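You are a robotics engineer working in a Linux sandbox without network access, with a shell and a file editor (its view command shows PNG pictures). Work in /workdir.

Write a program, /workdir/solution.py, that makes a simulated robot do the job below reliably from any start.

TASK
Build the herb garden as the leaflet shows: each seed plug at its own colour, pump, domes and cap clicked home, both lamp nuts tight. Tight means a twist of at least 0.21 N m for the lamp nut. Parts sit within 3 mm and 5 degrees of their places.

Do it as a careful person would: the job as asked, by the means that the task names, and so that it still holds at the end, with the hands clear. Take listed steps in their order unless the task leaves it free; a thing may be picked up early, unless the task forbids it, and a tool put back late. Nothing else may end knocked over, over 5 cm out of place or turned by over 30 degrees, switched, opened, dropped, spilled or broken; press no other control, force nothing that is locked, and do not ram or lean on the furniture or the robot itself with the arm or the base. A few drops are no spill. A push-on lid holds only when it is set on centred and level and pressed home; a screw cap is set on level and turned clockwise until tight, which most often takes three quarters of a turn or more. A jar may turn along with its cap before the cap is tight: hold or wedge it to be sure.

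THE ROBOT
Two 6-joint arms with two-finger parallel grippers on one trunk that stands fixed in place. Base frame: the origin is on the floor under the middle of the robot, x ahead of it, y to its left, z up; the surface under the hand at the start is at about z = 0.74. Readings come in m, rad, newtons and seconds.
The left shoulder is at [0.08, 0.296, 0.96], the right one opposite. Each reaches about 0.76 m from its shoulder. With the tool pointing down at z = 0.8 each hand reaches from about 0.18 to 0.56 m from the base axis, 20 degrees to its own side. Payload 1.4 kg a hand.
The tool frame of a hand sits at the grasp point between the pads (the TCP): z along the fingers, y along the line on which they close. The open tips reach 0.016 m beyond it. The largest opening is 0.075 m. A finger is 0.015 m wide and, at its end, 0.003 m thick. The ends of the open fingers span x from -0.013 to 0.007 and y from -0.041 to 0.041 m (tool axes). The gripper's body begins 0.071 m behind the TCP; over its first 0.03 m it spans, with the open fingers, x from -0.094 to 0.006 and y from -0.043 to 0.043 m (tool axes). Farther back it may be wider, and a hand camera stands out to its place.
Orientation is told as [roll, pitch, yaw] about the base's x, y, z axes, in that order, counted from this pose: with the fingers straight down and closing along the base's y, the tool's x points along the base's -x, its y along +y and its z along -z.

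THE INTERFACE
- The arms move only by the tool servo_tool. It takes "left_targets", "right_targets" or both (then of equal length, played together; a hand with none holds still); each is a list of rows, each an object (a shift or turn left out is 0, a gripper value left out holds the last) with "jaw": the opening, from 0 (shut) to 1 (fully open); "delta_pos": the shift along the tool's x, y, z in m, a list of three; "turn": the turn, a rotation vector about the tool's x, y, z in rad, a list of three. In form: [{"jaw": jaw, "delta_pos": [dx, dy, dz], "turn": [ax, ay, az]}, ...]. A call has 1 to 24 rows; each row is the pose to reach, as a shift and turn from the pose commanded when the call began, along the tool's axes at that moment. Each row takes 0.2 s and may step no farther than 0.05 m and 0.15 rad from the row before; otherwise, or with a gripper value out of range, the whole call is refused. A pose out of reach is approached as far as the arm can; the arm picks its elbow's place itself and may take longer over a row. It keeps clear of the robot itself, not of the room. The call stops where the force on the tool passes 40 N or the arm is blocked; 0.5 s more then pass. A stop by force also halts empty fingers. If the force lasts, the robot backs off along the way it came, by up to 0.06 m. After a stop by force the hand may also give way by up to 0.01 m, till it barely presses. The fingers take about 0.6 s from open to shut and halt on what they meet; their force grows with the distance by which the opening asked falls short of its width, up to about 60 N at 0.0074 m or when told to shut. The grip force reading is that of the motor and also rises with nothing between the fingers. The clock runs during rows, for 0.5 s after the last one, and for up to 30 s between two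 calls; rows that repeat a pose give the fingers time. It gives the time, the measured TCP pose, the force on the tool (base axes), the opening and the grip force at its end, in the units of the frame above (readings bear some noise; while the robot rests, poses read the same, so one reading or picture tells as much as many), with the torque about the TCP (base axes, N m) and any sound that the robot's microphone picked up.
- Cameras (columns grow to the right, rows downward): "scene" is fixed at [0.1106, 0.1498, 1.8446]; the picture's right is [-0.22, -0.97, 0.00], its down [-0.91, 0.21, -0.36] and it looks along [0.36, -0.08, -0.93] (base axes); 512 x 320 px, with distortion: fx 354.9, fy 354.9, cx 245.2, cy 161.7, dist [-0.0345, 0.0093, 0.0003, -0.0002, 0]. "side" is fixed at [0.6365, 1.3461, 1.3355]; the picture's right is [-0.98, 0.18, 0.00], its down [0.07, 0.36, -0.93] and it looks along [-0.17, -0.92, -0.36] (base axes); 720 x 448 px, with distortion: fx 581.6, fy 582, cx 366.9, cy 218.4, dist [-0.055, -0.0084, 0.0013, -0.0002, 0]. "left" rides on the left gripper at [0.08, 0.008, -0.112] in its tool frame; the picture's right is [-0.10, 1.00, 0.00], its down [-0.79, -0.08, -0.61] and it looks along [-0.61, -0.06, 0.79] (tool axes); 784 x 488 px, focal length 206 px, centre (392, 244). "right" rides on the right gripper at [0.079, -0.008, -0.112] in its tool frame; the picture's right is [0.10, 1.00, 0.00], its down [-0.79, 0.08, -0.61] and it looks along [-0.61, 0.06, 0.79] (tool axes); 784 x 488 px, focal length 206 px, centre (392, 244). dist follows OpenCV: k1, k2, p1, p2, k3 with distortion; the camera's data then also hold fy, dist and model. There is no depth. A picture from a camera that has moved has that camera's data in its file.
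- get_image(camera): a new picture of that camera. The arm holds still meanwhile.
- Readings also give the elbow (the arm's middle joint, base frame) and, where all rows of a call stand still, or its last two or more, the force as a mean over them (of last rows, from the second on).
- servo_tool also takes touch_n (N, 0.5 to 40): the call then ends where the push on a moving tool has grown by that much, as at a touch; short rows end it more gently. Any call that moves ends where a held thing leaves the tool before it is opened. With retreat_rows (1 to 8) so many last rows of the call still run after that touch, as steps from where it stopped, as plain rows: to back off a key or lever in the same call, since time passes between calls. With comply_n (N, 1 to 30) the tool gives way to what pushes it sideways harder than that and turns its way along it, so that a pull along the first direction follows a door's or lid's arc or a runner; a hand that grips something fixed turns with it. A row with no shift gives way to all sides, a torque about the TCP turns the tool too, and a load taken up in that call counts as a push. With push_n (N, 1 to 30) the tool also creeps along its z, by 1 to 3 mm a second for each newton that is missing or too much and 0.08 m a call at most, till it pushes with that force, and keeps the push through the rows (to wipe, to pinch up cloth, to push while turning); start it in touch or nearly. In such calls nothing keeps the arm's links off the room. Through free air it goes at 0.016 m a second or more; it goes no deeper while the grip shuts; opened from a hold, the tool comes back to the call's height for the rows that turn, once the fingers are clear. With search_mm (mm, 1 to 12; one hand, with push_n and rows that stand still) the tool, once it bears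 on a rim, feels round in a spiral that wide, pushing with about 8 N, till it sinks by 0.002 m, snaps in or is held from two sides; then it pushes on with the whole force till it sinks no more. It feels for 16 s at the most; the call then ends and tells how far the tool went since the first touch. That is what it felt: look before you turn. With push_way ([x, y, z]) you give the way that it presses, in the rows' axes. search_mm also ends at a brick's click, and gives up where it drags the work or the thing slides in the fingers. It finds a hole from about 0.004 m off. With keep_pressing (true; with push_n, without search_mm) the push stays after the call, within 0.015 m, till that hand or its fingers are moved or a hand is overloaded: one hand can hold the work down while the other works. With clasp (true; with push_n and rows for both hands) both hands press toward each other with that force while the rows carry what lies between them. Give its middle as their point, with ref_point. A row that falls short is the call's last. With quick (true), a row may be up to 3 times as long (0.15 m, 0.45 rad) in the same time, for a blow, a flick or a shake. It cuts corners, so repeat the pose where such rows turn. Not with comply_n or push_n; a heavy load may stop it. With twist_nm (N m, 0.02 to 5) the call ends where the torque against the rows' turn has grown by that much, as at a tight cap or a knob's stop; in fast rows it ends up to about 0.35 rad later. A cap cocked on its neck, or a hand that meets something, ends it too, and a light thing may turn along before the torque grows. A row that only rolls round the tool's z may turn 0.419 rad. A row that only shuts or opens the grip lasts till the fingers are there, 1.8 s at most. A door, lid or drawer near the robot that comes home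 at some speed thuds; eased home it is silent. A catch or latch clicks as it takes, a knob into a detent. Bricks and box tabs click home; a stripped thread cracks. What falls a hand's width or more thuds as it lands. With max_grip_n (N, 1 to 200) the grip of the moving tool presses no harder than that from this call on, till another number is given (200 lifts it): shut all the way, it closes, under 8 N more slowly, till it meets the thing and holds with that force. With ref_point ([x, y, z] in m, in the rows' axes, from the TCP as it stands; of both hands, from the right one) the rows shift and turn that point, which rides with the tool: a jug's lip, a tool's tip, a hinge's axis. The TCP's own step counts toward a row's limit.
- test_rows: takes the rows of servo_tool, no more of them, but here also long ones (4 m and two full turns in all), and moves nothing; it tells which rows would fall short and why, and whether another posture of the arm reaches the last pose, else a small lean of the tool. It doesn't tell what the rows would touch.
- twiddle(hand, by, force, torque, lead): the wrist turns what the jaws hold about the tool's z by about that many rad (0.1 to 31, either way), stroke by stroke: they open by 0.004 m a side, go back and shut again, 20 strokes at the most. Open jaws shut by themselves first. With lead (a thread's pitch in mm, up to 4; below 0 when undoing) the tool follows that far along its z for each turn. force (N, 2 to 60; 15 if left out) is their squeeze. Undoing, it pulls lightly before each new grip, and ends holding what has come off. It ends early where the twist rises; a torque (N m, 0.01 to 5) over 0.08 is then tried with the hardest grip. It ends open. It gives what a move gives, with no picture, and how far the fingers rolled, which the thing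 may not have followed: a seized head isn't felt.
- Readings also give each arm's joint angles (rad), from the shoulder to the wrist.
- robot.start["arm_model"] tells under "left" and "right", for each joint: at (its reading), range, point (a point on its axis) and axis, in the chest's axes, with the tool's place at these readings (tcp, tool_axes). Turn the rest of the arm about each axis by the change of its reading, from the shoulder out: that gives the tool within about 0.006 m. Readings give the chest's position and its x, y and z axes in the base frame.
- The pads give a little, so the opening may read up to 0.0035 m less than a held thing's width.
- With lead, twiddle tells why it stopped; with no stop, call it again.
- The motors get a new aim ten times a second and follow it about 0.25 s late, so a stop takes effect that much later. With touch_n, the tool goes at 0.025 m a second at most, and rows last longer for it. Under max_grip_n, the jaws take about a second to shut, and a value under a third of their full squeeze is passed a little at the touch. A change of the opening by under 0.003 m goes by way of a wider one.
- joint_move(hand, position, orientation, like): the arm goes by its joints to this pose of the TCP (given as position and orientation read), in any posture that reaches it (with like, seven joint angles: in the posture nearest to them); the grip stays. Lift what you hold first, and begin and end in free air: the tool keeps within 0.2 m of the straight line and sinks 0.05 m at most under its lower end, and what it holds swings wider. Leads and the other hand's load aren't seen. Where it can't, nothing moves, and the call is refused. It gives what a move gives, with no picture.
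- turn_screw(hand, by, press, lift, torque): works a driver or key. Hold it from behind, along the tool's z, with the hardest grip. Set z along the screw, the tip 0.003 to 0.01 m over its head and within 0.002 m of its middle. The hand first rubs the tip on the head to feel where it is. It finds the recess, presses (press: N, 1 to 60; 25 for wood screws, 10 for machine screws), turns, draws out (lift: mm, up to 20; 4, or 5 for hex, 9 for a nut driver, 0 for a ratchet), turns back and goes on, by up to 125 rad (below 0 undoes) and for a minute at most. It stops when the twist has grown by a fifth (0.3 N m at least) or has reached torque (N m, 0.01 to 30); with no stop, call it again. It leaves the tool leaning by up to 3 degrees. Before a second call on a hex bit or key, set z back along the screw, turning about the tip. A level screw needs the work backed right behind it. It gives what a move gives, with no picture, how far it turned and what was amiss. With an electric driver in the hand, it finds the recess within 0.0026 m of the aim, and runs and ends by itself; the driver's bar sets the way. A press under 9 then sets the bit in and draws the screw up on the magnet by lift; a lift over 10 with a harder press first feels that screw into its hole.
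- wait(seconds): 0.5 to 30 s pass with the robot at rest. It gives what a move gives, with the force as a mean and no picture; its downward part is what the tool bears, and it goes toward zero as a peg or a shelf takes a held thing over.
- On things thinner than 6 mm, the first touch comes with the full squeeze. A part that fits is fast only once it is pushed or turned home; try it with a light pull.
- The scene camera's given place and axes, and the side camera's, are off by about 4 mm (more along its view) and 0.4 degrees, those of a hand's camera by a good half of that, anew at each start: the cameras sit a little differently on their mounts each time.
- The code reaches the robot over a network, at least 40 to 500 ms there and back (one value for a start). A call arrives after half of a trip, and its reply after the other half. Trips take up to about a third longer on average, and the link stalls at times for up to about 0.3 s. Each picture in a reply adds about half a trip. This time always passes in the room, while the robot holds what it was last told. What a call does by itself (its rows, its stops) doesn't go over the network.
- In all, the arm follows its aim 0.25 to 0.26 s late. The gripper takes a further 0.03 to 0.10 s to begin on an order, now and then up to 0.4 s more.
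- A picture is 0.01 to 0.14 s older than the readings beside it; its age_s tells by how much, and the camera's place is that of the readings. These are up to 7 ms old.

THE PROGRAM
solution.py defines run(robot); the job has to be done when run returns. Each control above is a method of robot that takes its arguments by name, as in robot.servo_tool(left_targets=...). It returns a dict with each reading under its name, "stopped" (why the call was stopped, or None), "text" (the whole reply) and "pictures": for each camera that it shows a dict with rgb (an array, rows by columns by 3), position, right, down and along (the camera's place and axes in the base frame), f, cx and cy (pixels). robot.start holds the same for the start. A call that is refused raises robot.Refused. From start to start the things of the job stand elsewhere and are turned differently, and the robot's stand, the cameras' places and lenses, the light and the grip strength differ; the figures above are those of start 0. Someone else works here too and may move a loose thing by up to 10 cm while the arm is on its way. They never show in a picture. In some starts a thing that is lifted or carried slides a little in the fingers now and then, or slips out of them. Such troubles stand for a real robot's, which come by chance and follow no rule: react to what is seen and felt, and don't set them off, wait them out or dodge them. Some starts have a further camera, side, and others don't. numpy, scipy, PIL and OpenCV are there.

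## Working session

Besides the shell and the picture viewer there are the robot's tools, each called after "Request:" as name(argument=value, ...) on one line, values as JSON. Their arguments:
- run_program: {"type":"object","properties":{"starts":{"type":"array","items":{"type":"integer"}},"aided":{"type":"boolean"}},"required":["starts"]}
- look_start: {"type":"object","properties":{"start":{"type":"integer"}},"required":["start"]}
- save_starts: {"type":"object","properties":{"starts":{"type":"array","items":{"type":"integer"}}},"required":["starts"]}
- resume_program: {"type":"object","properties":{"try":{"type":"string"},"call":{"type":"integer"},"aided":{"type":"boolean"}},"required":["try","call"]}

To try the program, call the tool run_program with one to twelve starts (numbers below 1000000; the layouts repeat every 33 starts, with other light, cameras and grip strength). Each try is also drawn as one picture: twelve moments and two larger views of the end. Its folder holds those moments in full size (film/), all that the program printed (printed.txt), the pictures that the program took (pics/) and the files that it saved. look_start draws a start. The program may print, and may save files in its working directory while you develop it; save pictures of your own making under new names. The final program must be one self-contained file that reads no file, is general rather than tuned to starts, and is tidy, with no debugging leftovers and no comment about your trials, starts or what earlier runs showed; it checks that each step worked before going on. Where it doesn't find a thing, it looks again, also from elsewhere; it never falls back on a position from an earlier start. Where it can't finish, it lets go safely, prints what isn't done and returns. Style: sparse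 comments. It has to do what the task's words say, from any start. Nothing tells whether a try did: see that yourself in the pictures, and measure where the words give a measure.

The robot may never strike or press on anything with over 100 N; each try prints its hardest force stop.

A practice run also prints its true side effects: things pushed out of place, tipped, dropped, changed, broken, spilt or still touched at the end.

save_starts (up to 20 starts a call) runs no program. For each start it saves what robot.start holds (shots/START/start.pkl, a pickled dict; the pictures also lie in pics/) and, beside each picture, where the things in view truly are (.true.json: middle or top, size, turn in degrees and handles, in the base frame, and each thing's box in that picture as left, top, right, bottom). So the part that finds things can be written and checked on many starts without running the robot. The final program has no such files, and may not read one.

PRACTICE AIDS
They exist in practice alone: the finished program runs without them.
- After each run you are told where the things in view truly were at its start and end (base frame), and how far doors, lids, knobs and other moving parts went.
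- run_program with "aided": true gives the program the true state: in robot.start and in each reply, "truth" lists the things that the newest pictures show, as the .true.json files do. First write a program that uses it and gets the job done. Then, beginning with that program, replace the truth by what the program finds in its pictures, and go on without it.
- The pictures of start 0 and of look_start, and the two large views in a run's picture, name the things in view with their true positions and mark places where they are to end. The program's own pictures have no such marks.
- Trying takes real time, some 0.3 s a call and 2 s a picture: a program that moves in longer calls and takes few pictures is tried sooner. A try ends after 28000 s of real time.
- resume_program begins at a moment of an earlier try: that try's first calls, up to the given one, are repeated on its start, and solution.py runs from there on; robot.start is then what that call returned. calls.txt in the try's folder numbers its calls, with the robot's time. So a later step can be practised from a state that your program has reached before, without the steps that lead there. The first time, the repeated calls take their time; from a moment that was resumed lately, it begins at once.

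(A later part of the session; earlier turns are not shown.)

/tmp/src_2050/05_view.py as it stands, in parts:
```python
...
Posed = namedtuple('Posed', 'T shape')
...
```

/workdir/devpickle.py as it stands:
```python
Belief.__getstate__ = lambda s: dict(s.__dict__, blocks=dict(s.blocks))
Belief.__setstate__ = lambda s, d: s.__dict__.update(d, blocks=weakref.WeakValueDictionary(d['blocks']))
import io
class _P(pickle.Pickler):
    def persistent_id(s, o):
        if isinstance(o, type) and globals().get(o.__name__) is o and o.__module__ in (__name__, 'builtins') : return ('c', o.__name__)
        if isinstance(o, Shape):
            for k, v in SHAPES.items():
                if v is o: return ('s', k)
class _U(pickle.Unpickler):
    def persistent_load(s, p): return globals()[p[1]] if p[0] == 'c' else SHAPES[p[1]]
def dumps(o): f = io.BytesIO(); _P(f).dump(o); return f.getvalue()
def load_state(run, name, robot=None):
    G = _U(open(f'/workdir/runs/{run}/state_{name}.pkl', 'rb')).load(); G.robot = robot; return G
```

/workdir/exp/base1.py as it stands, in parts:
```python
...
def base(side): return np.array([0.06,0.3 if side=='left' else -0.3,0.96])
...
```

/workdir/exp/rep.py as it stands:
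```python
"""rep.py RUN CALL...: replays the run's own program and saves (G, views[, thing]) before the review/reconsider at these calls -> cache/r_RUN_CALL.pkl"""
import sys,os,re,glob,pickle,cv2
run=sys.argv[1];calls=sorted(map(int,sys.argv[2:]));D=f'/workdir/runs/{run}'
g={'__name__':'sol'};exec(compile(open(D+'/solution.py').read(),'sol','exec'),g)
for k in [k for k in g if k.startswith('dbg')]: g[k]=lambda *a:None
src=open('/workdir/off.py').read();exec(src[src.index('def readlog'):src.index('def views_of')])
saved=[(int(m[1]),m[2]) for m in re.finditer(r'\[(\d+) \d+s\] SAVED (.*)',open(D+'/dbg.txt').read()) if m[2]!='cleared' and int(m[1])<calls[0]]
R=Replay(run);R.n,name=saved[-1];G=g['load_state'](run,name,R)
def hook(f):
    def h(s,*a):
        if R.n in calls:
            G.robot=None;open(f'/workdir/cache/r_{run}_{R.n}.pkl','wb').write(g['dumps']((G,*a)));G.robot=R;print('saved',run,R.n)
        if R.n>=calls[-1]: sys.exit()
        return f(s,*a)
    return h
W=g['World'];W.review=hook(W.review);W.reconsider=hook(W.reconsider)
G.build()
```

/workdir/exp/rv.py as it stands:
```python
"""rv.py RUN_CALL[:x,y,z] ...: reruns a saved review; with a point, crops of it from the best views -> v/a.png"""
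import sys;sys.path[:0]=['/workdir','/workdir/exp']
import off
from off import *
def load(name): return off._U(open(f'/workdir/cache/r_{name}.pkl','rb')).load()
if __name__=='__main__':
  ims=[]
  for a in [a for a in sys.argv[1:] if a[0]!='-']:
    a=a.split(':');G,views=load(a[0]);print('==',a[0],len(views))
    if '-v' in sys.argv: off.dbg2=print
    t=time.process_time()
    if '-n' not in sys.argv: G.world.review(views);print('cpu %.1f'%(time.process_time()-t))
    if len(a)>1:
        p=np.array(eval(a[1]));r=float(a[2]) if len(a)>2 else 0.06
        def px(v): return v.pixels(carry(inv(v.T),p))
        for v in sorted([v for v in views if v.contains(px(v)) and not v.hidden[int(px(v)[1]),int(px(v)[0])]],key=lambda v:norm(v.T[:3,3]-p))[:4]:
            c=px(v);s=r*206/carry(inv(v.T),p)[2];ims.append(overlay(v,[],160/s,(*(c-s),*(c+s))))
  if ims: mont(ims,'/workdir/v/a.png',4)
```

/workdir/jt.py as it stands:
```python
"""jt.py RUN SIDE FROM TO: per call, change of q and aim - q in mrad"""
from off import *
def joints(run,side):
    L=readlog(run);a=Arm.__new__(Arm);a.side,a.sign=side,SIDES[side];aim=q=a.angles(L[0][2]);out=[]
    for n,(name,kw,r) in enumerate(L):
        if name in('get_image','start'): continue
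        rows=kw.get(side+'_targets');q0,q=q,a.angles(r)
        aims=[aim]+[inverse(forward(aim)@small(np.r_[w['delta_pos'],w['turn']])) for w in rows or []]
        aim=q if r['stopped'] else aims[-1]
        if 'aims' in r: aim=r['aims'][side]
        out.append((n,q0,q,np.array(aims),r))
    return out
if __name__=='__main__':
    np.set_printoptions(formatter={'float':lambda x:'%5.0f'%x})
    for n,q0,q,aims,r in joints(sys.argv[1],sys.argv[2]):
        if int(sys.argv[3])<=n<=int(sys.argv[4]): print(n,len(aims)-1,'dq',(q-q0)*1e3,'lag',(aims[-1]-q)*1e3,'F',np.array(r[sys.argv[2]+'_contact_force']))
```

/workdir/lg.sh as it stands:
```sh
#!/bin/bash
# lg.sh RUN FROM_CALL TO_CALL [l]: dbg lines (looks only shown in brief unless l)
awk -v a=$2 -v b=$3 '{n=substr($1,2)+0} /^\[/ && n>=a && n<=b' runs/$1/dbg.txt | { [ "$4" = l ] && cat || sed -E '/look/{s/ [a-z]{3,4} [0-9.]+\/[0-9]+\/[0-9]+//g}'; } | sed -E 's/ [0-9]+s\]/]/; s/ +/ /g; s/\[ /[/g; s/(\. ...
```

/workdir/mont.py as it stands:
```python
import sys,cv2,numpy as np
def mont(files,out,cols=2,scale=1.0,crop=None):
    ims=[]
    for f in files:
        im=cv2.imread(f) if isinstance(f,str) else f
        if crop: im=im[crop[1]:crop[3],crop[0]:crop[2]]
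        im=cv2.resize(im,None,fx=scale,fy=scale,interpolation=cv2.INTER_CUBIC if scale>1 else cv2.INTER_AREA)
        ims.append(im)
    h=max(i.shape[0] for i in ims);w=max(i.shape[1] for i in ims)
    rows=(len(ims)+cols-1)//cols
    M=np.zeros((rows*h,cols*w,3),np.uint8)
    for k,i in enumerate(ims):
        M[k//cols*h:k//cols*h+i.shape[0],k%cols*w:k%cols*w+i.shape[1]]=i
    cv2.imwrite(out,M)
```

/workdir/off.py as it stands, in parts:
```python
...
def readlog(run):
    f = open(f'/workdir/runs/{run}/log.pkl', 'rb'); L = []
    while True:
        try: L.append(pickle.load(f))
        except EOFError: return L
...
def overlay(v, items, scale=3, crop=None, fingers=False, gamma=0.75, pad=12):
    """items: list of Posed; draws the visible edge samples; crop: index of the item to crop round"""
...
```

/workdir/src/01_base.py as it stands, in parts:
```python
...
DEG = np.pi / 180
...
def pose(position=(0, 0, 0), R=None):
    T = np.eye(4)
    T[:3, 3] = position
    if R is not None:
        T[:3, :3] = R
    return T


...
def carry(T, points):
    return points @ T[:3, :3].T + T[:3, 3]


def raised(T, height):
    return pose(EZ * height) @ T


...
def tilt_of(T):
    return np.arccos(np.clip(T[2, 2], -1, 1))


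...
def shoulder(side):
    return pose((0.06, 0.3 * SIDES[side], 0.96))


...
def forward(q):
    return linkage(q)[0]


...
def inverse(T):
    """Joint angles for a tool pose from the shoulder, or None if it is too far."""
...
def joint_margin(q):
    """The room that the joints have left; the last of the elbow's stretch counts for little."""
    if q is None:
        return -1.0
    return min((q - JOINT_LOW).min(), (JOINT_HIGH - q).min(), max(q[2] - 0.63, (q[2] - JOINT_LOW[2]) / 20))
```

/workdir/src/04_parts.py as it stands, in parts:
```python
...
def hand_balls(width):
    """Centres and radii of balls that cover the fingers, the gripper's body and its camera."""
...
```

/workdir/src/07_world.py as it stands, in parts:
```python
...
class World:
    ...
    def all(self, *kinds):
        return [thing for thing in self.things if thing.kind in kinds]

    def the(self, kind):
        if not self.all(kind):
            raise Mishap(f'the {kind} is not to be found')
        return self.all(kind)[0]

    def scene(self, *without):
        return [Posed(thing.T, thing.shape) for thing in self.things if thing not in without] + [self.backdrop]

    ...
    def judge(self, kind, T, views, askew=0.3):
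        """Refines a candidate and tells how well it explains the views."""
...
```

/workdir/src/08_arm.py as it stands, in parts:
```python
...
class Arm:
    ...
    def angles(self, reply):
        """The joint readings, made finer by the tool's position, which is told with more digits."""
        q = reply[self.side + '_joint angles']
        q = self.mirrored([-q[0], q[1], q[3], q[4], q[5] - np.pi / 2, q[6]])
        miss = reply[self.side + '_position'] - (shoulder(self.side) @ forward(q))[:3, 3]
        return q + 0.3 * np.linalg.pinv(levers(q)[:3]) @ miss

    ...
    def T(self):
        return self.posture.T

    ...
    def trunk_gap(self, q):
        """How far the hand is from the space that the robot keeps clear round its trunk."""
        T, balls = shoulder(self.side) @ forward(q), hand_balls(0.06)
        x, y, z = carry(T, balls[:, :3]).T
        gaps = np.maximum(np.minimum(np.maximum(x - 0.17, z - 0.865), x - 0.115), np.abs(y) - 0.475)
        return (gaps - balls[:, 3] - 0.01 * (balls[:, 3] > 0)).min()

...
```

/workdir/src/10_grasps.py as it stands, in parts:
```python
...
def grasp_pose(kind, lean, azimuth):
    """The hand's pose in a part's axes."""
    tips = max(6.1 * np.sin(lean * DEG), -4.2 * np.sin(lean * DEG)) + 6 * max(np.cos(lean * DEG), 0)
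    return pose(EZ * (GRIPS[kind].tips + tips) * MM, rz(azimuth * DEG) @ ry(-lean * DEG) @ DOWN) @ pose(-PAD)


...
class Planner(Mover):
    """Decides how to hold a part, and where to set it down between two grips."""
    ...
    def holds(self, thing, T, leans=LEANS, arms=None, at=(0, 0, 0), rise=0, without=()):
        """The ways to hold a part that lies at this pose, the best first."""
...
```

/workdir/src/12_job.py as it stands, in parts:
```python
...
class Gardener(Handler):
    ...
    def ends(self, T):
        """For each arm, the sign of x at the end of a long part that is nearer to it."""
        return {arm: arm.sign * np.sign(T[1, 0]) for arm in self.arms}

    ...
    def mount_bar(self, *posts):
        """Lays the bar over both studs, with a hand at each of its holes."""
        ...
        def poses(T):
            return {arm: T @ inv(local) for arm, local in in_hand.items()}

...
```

```bash
cd /workdir; for r in 271 285 267 264 279 273; do echo -n "$r: "; awk '/SAVED tank/{f=1} /SAVED pump/{f=0} f' runs/034_start$r/dbg.txt | sed -E 's/(\.[0-9])[0-9]+/\1/g; s/\[ +/[/g; s/ +\]/]/g; s/ +/ /g' | awk '/line up/{l=$0;n++} /sunk/{sub(/.*up (seen )?/,"",l);sub(/tilt.*/,"",l);printf "%s%s ",n?"| "n" "l:"",$NF;n=0} /pressed|down \[/{$1=$2="";printf "%s | ",$0}'; echo; done; for r in 289; do  awk '/SAVED dill dome/{f=1} /SAVED cap/{f=0} f' runs/034_start$r/dbg.txt | sed -E 's/(\.[0-9])[0-9]+/\1/g; s/\[ +/[/g; s/ +\]/]/g; s/ +/ /g' | awk '/line up/{l=$0;n++} /sunk/{sub(/.*up (seen )?/,"",l);sub(/turn.*tilt/,"",l);printf "%s%s ",n?"| "n" "l" ":"",$NF;n=0} /pressed|down \[/{$1=$2="";printf "%s |\n",$0}'; echo; done; ./lg.sh 034_start281 345 368 | grep -v look | cut -c1-100
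```

```text
271: | 1 [2.7 0.0] turn -0.0 4.4 | 12 [-0.0 0.4] turn 0.1 1.3 1.4 | 11 [-0.6 -0.4] turn -0.1 -0.2 -0.1 | 5 [-0.6 -0.0] turn -0.1 -0.0 -0.0 | 19 [0.3 -0.1] turn -0.0 1.4 1.4 | 5 [0.5 0.3] turn -0.1 -0.0 -0.2 | 9 [-0.4 -0.7] turn -0.2 -0.4 -0.3 | 12 [-0.0 -0.3] turn -0.3 -0.4 0.0 | 9 [-0.4 -0.0] turn -0.1 4.4   pressed 16 [2.3 -0.1 -1.4 -0.2 0.2 0.0] True |   down [-2.8 -0.0 0.4] | 
285: | 1 [2.9 -3.1] turn -0.1 5.7 | 8 [-0.1 0.1] turn 0.1 2.4 2.4 | 10 [-0.8 -0.0] turn 0.1 2.3 2.1 | 1 [-0.5 -0.0] turn 0.1 3.1   pressed 16 [0.2 -0.1 1.8 -0.2 -0.4 0.2] True |   down [0.2 0.0 -1.8] | 
267: | 1 [2.2 -1.8] turn -0.0 8.9 | 7 [0.0 0.0] turn 0.0 1.4 1.3 | 13 [0.0 -0.1] turn -0.3 2.0 5.8   pressed 16 [-0.1 -0.3 0.5 0.1 -0.1 -0.3] True |   down [0.2 -0.4 -0.4] | 
264: | 1 [2.9 -1.3] turn 0.2 4.4 | 4 [0.2 -0.3] turn 0.1 2.4 2.3 | 3 [0.1 -0.2] turn 0.0 2.3 2.3 | 21 [-0.7 0.2] turn 0.2 2.1 2.3 | 3 [-0.0 -0.1] turn 0.2 1.6 1.5 | 8 [0.6 0.0] turn 0.3 1.0 1.2 | 12 [-0.8 0.0] turn 0.1 1.7 2.3 | 8 [-0.4 -0.1] turn 0.0 3.2   pressed 16 [0. 0.3 1.6 0.6 -0.1 -0.2] True |   down [0.3 0.0 -1.5] | 
279: | 1 [1.6 -1.6] turn -0.1 6.3 | 7 [0.1 0.8] turn 0.1 1.7 1.7 | 11 [-0.1 0.5] turn 0.1 2.0 2.7   pressed 16 [-1.0 -0.7 0.9 0.2 -0.1 0.1] True |   down [1.2 -0.9 -0.7] | 
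273: | 1 [1.0 -0.9] turn -0.0 8.3 | 14 [0.3 -0.0] turn 0.1 1.5 2.0 | 8 [-0.2 0.1] turn 0.2 5.2   pressed 16 [0.1 -1.7 0.6 0.0 -0.3 0.4] True |   down [0.0 -1.7 -0.7] | 
| 2 [1.2 2.0]  [0.5 0.1] height 6.7 8.9 | 6 [0.4 -0.5]  [0.5 0.5] height 4.6 -0.8 -0.8 | 1 [0.2 -0.3]  [0.5 0.3] height 5.1 -0.4 -0.5 | 3 [-0.8 0.2]  [0.9 0.2] height 5.7 -1.2 -1.3 | 8 [0.8 0.1]  [0.0 0.3] height 2.8 7.0   pressed 16 [1.4 0.1 0.0 -0.1 0.3 0.0] True |
  down [-1.0 -1.1 -0.3] |
| 9 [-0.5 1.0]  [0.6 0.1] height 10.6 0.8 0.7 | 1 [-0.4 0.6]  [-0.1 -0.3] height 1.6 0.0 0.0 | 1 [-0.0 -0.6]  [0.2 -0.4] height 2.9 -0.4 -0.8 | 1 [-0.0 0.6]  [-0.0 -0.6] height 2.3 7.1   pressed 16 [1.4 -2.2 -0.1 0.2 0.1 0.1] True |
  down [-2.7 0.1 -0.4] |

[345] in hand [-0.43 -0.11 0.67 0.13 -0.26 -0.04]
[348] approach [1.28 0.04 -0.73 ]
[348] line up [3.28 -0.88] turn -0.00 tilt [0.11 0.59] height 7.7
[349] line up [0.17 -0.12] turn -0.00 tilt [0.23 0.03] height 6.4
[350] sunk 6.3
[351] approach [1.23 -1.04 5.08 ]
[352] approach [1.20 0.90 0.04 ]
[353] line up seen [1.38 0.02] turn -0.00 tilt [0.10 0.45] height 5.6
[354] line up [-0.97 -0.75] turn -0.00 tilt [0.08 0.09 ] height 5.3
[355] line up [-0.19 1.39] turn 0.00 tilt [-0.19 0.19] height 2.5
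[356] line up [0.53 -0.65] turn -0.00 tilt [0.40 0.45] height 2.0
[357] sought dome 0.68 0.85 [-1.09 -0.37 0.72 -0.39 0.55 0. ]
[357] line up seen [-5.38 1.27] turn 0.00 tilt [-0.30 -1.79] height -1.3
[358] line up [-5.63 0.83] turn 0.00 tilt [-0.31 -2.52] height 4.9
[359] line up [-0.02 0.51] turn 0.00 tilt [-0.77 -1.31] height 4.0
[360] line up seen [-0.92 1.41] turn 0.00 tilt [-1.52 -2.11] height 3.9
[361] line up [1.17 -0.33] turn 0.00 tilt [-1.14 -1.61] height 3.4
[362] line up seen [0.50 -0.21] turn 0.00 tilt [-1.34 -2.16] height 3.6
[363] sunk 1.8
[364] sunk 3.1
[365] pressed 16 [2.12 0.12 -2.35 0.44 0.29 -0.10] False
[365] down [-2.55 0.51 2.00]
[368] in seat [-2.58 2.28 -0.89] [-4.28 3.41]
[368] MISHAP basil dome the dome did not click home
```

```bash
cd /workdir; ./lg.sh 034_start272 596 605 | cut -c1-120; python jt.py 034_start272 right 602 603; ./lg.sh 034_start273 555 562 | cut -c1-120; cat > /tmp/t3.py <<'E'
import sys;sys.path[:0]=['/workdir','/workdir/exp']
from off import *
import off
for run,n,side in (('034_start272',603,'right'),('034_start273',560,'left')):
    L=readlog(run);G=load_state(run,'post 2');a=getattr(G,side)
    for k in (n-2,n-1,n):
        if side+'_position' not in L[k][2]: continue
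        q=a.angles(L[k][2]);b=hand_balls(0.06);P=carry(shoulder(side)@forward(q),b[:,:3]);x,y,z=P.T
        g=np.maximum(np.minimum(np.maximum(x-0.17,z-0.865),x-0.115),np.abs(y)-0.475)-b[:,3]-0.01*(b[:,3]>0)
        print(run,k,L[k][2][side+'_position'],L[k][2][side+'_orientation'],'%.4f'%a.trunk_gap(q),P[g.argmin()],b[g.argmin()])
G=load_state('034_start281','post 2');off.dbg=lambda *a:0
_r=Planner.rate
def rate(s,arm,poses,*a):
    c=_r(s,arm,poses,*a)
    if len(poses)==21:
        qs=[inverse(inv(arm.model.base.T)@T) for T in poses];m=[joint_margin(None if q is None else q-arm.model.offset.value) for q in qs];k=np.argmin(m)
        if min(m)>-0.02 and arm.side=='right':print(arm.side,round(180-tilt_of(poses[0])/DEG),''.join('.' if x<np.inf else 'R' if mm<0.04 else 'C' for x,mm in zip(c,m)),'%.3f'%min(m),(qs[k]-arm.model.offset.value).round(2))
    return c
Planner.rate=rate
try:G.mount_bar(G.done['post 1'],G.done['post 2'])
except Mishap:pass
print(G.right.model.offset.value,G.right.model.base.T[:3,3])
E
timeout 100 python /tmp/t3.py
```

```text
[596] pressed 6 [0.21 0.12 0.50 -0.00 0.05 -0.23] False
[596] down [-0.25 0.05 -0.53]
[596] in seat [-0.1 -0.17 -0.53] [-0.02 0.05]
[599] look r TANK 0.96/180/3 POST 0.91/75/1
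[599] in seat [-0.20 0.41 -0.39] [0.21 0.04]
[599] SAVED post 2
[599] end holds [10, 10]
[599] tilt 0.0
[601] look l BAR 0.98/217/9
[602] look r BAR 0.99/208/13
[603] >> right hand out of reach, approached as far as the arm can: row 2 (row 2: the arm would meet the robot's body; s
[604] resynced left None
[605] resynced right None
[605] MISHAP lamp bar a move was stopped
603 4 dq [    4    36    19   -53     0    -2] lag [    8    94    22  -108    10    -8] F [    0     0     3]
[557] look l BAR 0.99/221/2
[558] look r BAR 0.96/206/3
[559] approach [2.66 -1.84 0.15 ] [0.76 2.22 0.64]
[560] >> left hand out of reach, approached as far as the arm can: row 1 (row 1: the arm would meet the robot's body; sh
[561] resynced left None
[562] resynced right None
[562] MISHAP lamp bar a move was stopped
034_start272 603 [0.2301, -0.1441, 0.779] [0.003, -0.203, 1.504] 0.0033 [ 0.1893 -0.162   0.8607] [ 0.004  0.04  -0.084  0.006]
034_start273 559 [0.228, 0.2167, 0.7598] [-0.026, -0.185, -1.417] 0.0016 [0.1876 0.23   0.8426] [ 0.004 -0.04  -0.084  0.006]
034_start273 560 [0.2288, 0.2163, 0.7597] [-0.023, -0.187, -1.417] 0.0022 [0.1882 0.23   0.8424] [ 0.004 -0.04  -0.084  0.006]
[ 0.0016 -0.0103  0.0126 -0.0433  0.0383  0.042 ] [ 0.0577 -0.3017  0.961 ]
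```

```bash
cd /workdir; grep -h "out of reach" runs/034_start27[23]/dbg.txt | cut -c100-300; sed -i "s/ and arm.side=='right'//; s/G.right.model/G.left.model/g" /tmp/t3.py; timeout 100 python /tmp/t3.py | tail -n +4 | awk 'NR%2==1' | tail -24
```

```text
would meet the robot's body; short by 0.01 m and 0.0 rad)
ould meet the robot's body; short by 0.007 m and 0.035 rad)
[ 0.0063  0.0004  0.0042  0.0564  0.0379 -0.0079] [0.0689 0.2948 0.9562]
```

```bash
cd /workdir; sed -i "s/min(m)>-0.02/min(m)>-0.09/" /tmp/t3.py; timeout 100 python /tmp/t3.py | tail -n +4 | awk 'NR%2==1' | tail -14; cat > /tmp/t4.py <<'E'
import sys;sys.path[:0]=['/workdir','/workdir/exp']
from off import *
import off
G=load_state('034_start281','post 2');bar=G.world.the('bar');T=raised(G.world.the('tank').T,0.19)
for arm,end in G.ends(T).items():
  for x in (0.06,0.11,0.17):
    for az in (0,180):
        r=[]
        for lean in range(-50,61,10):
            q=inverse(inv(arm.model.base.T)@T@pose((end*x,0,0))@grasp_pose('bar',lean,az));q=None if q is None else q-arm.model.offset.value
            r.append(' -- ' if q is None else '%4d'%(100*joint_margin(q)))
        print(arm.side[0],x,az,*r)
for arm,end in G.ends(bar.T).items(): print([(h.lean,h.azimuth) for h in G.holds(bar,bar.T,range(-30,51,10),[arm],(end*0.17,0,0),0,G.world.all('tank','deck'))])
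print([(t.kind,t.T[:3,3].round(3)) for t in G.world.things if not t.parent])
E
timeout 100 python /tmp/t4.py
```

```text
[ 0.0063  0.0004  0.0042  0.0564  0.0379 -0.0079] [0.0689 0.2948 0.9562]
l 0.06 0  --   --   --   --   --   --   --   --    12   39   60   51
l 0.06 180    4    5    5    2    0  --   --   --   --   --   --   -- 
l 0.11 0  --   --   --   --   --   --   --     8   32   48   63   46
l 0.11 180   20   19   17   13    9    1  --   --   --   --   --   -- 
l 0.17 0  --   --   --   --   --    -8    8   20   31   40   48   43
l 0.17 180   42   37   32   27   22   10   -4  -28  --   --   --   -- 
r 0.06 0   31   29   20    7   -8  --   --   --   --   --   --   -- 
r 0.06 180  --   --   --   --   --   --   --   --     0   14   29   40
r 0.11 0   23   19   13    6   -3  -18  --   --   --   --   --   -- 
r 0.11 180  --   --   --   --   --   --   --   -13    0    9   15   18
r 0.17 0    1    3    3    0   -3  -10  -22  --   --   --   --   -- 
r 0.17 180  --   --   --   --   --   --   -16   -8   -4   -3   -5  -12
[]
[]
[('bar', array([0.368, 0.041, 0.735])), ('tank', array([ 0.511, -0.021,  0.741])), ('leaflet', array([ 0.777, -0.052,  0.74 ])), ('rack', array([ 0.503, -0.27 ,  0.739])), ('nut', array([ 0.336, -0.152,  0.74 ])), ('nut', array([ 0.424, -0.491,  0.74 ]))]
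```

```bash
cd /workdir; timeout 200 python exp/rep.py 034_start264 71 2>&1 | tail -1; cat > /tmp/t5.py <<'E'
import sys;sys.path[:0]=['/workdir','/workdir/exp']
from rv import *
G,thing,views=load(sys.argv[1]);W=G.world
P=Posed(thing.T,thing.shape)
mont([overlay(v,[P]+W.scene(thing)[:-1],330,0,pad=40) for v in views],'/workdir/v/a.png',3)
W.things.remove(thing);off.dbg2=print
for v in views: W.judge(thing.kind,thing.T,[v],4)
E
timeout 100 python /tmp/t5.py 034_start264_71
```

```text
saved 034_start264 71
    pump [0.4301 0.2013 0.7384] support 0.57 alike 0.53 amount 74
    pump [0.4305 0.2006 0.7383] support 0.70 alike 0.54 amount 76
    pump [0.4256 0.2006 0.7362] support 0.81 alike 0.45 amount 79
```

View /workdir/v/a.png

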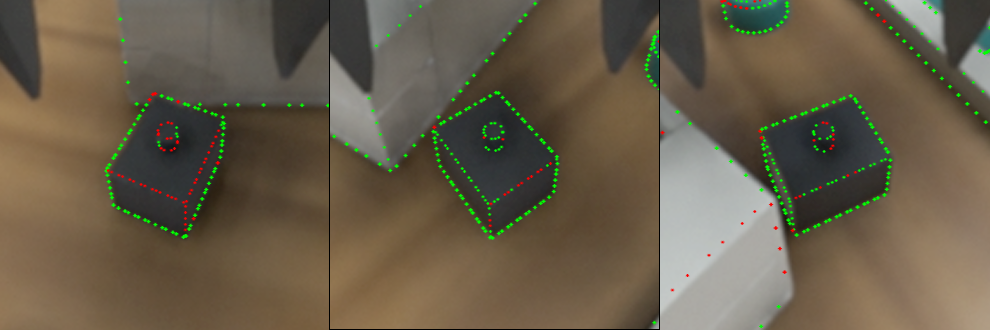

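```bash
cd /workdir; sed -n 60,176p src/02_belief.py | sed -n 1,75p; grep -n "class Shape" -A48 src/03_solids.py | grep -v '^\d*-$' | head -34
```

```text
    def nudge(self, step):
        self.value += step


class Frame(Block):
    """An uncertain pose on a parent frame, or in the room."""

    def __init__(self, belief, T, sigma, parent=None):
        super().__init__(belief, sigma)
        self.local, self.parent = T, parent

    def nudge(self, step):
        self.local = self.local @ small(step)

    @property
    def T(self):
        return self.parent.T @ self.local if self.parent else self.local

    def jacobian(self, parent=None):
        """How the state moves this frame, as a twist in the room's axes."""
        parent = parent or self.parent
        J = parent.jacobian() if parent else np.zeros((6, self.belief.size))
        J[:, self.at] += adjoint(parent.T @ self.local if parent else self.local)
        return J

    def attach(self, parent):
        T = self.T
        F = adjoint(inv(T)) @ (self.jacobian() - (parent.jacobian() if parent else 0))
        self.belief.derive(self, F, 0)
        self.parent, self.local = parent, inv(parent.T) @ T if parent else T

    def loosen(self, sigma, axes=None):
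        """Adds doubt, in the frame's own axes or those of another pose."""
        A = np.eye(6) if axes is None else adjoint(inv(self.T) @ axes)
        self.belief.P[self.at, self.at] += A * np.square(sigma) @ A.T

    def pin(self, T, sigma, axes, anchor=None):
        """Takes in that the frame lies at a pose which is fixed to the room or to an anchor, unless that is absurd."""
        J = adjoint(inv(axes)) @ (self.jacobian() - (anchor.jacobian() if anchor else 0))
        information, miss = np.diag(sigma ** -2), difference(axes, T @ inv(self.T) @ axes)
        likely = miss @ np.linalg.solve(self.belief.spread(J) + np.diag(sigma ** 2), miss) < 30
        if likely:
            self.belief.update(J, information, information @ miss)
        dbg2('pin', likely, miss / doubt(1, 1))
        return likely


FREE = 1e6


def doubt(shift, turn):
    """Standard deviations of a pose from millimetres and degrees."""
    return np.r_[np.ones(3) * shift * MM, np.ones(3) * turn * DEG]


class ArmModel:
    """How an arm's true pose differs from what its motors read."""

    MIDDLE = np.array([0, 0.4, 1.4, 1.0, 0, 0])
    PLAY = np.array([0.06, 0.06, 0.06, 0.12, 0.12, 0.12]) * DEG
    MASSES = np.triu(np.tile([0, 1.47, 0.98, 0.47, 0.4, 0.55], (6, 1)))

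    def __init__(self, belief, side):
        self.belief = belief
        self.base = Frame(belief, shoulder(side) @ pose((0.004, 0, -0.006), ry(-0.012)), doubt(7, 0.35))
        self.offset = Block(belief, np.array([0.5, 1.2, 1.2, 3.5, 2.5, 3.5]) * DEG)
        self.gain = Block(belief, [0.003, 0.006, 0.004, 0.006, 0.006, 0.003], [0, 0, 0, -0.004, -0.005, 0])
        self.sag = Block(belief, [0.003, 0.001, 0.002, 0.004, 0.004, 0], [0.002, 0.0005, 0, 0.004, 0, 0])
        self.backlash = Block(belief, 0.0007, np.array([3.0, 1.0, 0.2, 0.8, 2.2, 1.4]) / 1000)

    def weight(self, q):
        T, points, axes = linkage(q)
        centres = np.array([points[0], points[1:3].mean(0), points[2:4].mean(0), points[4] + 0.05 * axes[4],
                            points[4], points[4] + 0.08 * T[:3, 2]])
        moments = self.MASSES @ centres - self.MASSES.sum(1)[:, None] * points
85:class Shape:
86-    """Coloured convex solids with pockets cut into them."""
87-
88-    def __init__(self, *solids, smooth=False):
89-        self.solids, self.smooth = solids, smooth
90-        self.pieces = list(dict.fromkeys(p for s in solids for p in (s.body, *s.pockets)))
91-        self.corners = np.vstack([s.body.corners for s in solids])
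92-        self.low, self.high = self.corners.min(0), self.corners.max(0)
93-        self.centre = (self.low + self.high) / 2
94-        self.radius = norm(self.corners - self.centre, axis=1).max()
95-        self.levers = norm((self.high - self.centre) * (1 - np.eye(3)), axis=1)
96-        self.millimetre = MM / np.r_[1, 1, 1, self.levers]
97-
98-    @functools.cached_property
99-    def points(self):
100-        """Points about 6 mm apart on its edges."""
101-        points = np.vstack([self.corners] + [s.body.edges(EX)[:, :3] for s in self.solids])
102-        return points[np.unique((points / (6 * MM)).round(), axis=0, return_index=True)[1]]
103-
104-    def edges(self, eye):
105-        return np.vstack([piece.edges(eye) for piece in self.pieces])
106-
107-    def cast(self, eye, rays):
108-        """Depth and shaded colour of what each ray meets."""
109-        depth, colour = np.full(len(rays), 9.0), np.zeros((len(rays), 3))
110-        spans = {piece: piece.span(eye, rays) for piece in self.pieces}
111-        for solid in self.solids:
112-            t, end, up, _ = spans[solid.body]
113-            for pocket in solid.pockets:
114-                enter, leave, _, floor = spans[pocket]
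115-                within = (enter < t + 1e-6) & (t < leave)
116-                t, up = np.where(within, leave, t), np.where(within, -floor, up)
117-            hit = (t > 0) & (t < end - 1e-6) & (t < depth)
118-            depth[hit] = t[hit]grep: warning: stray \ before d
```

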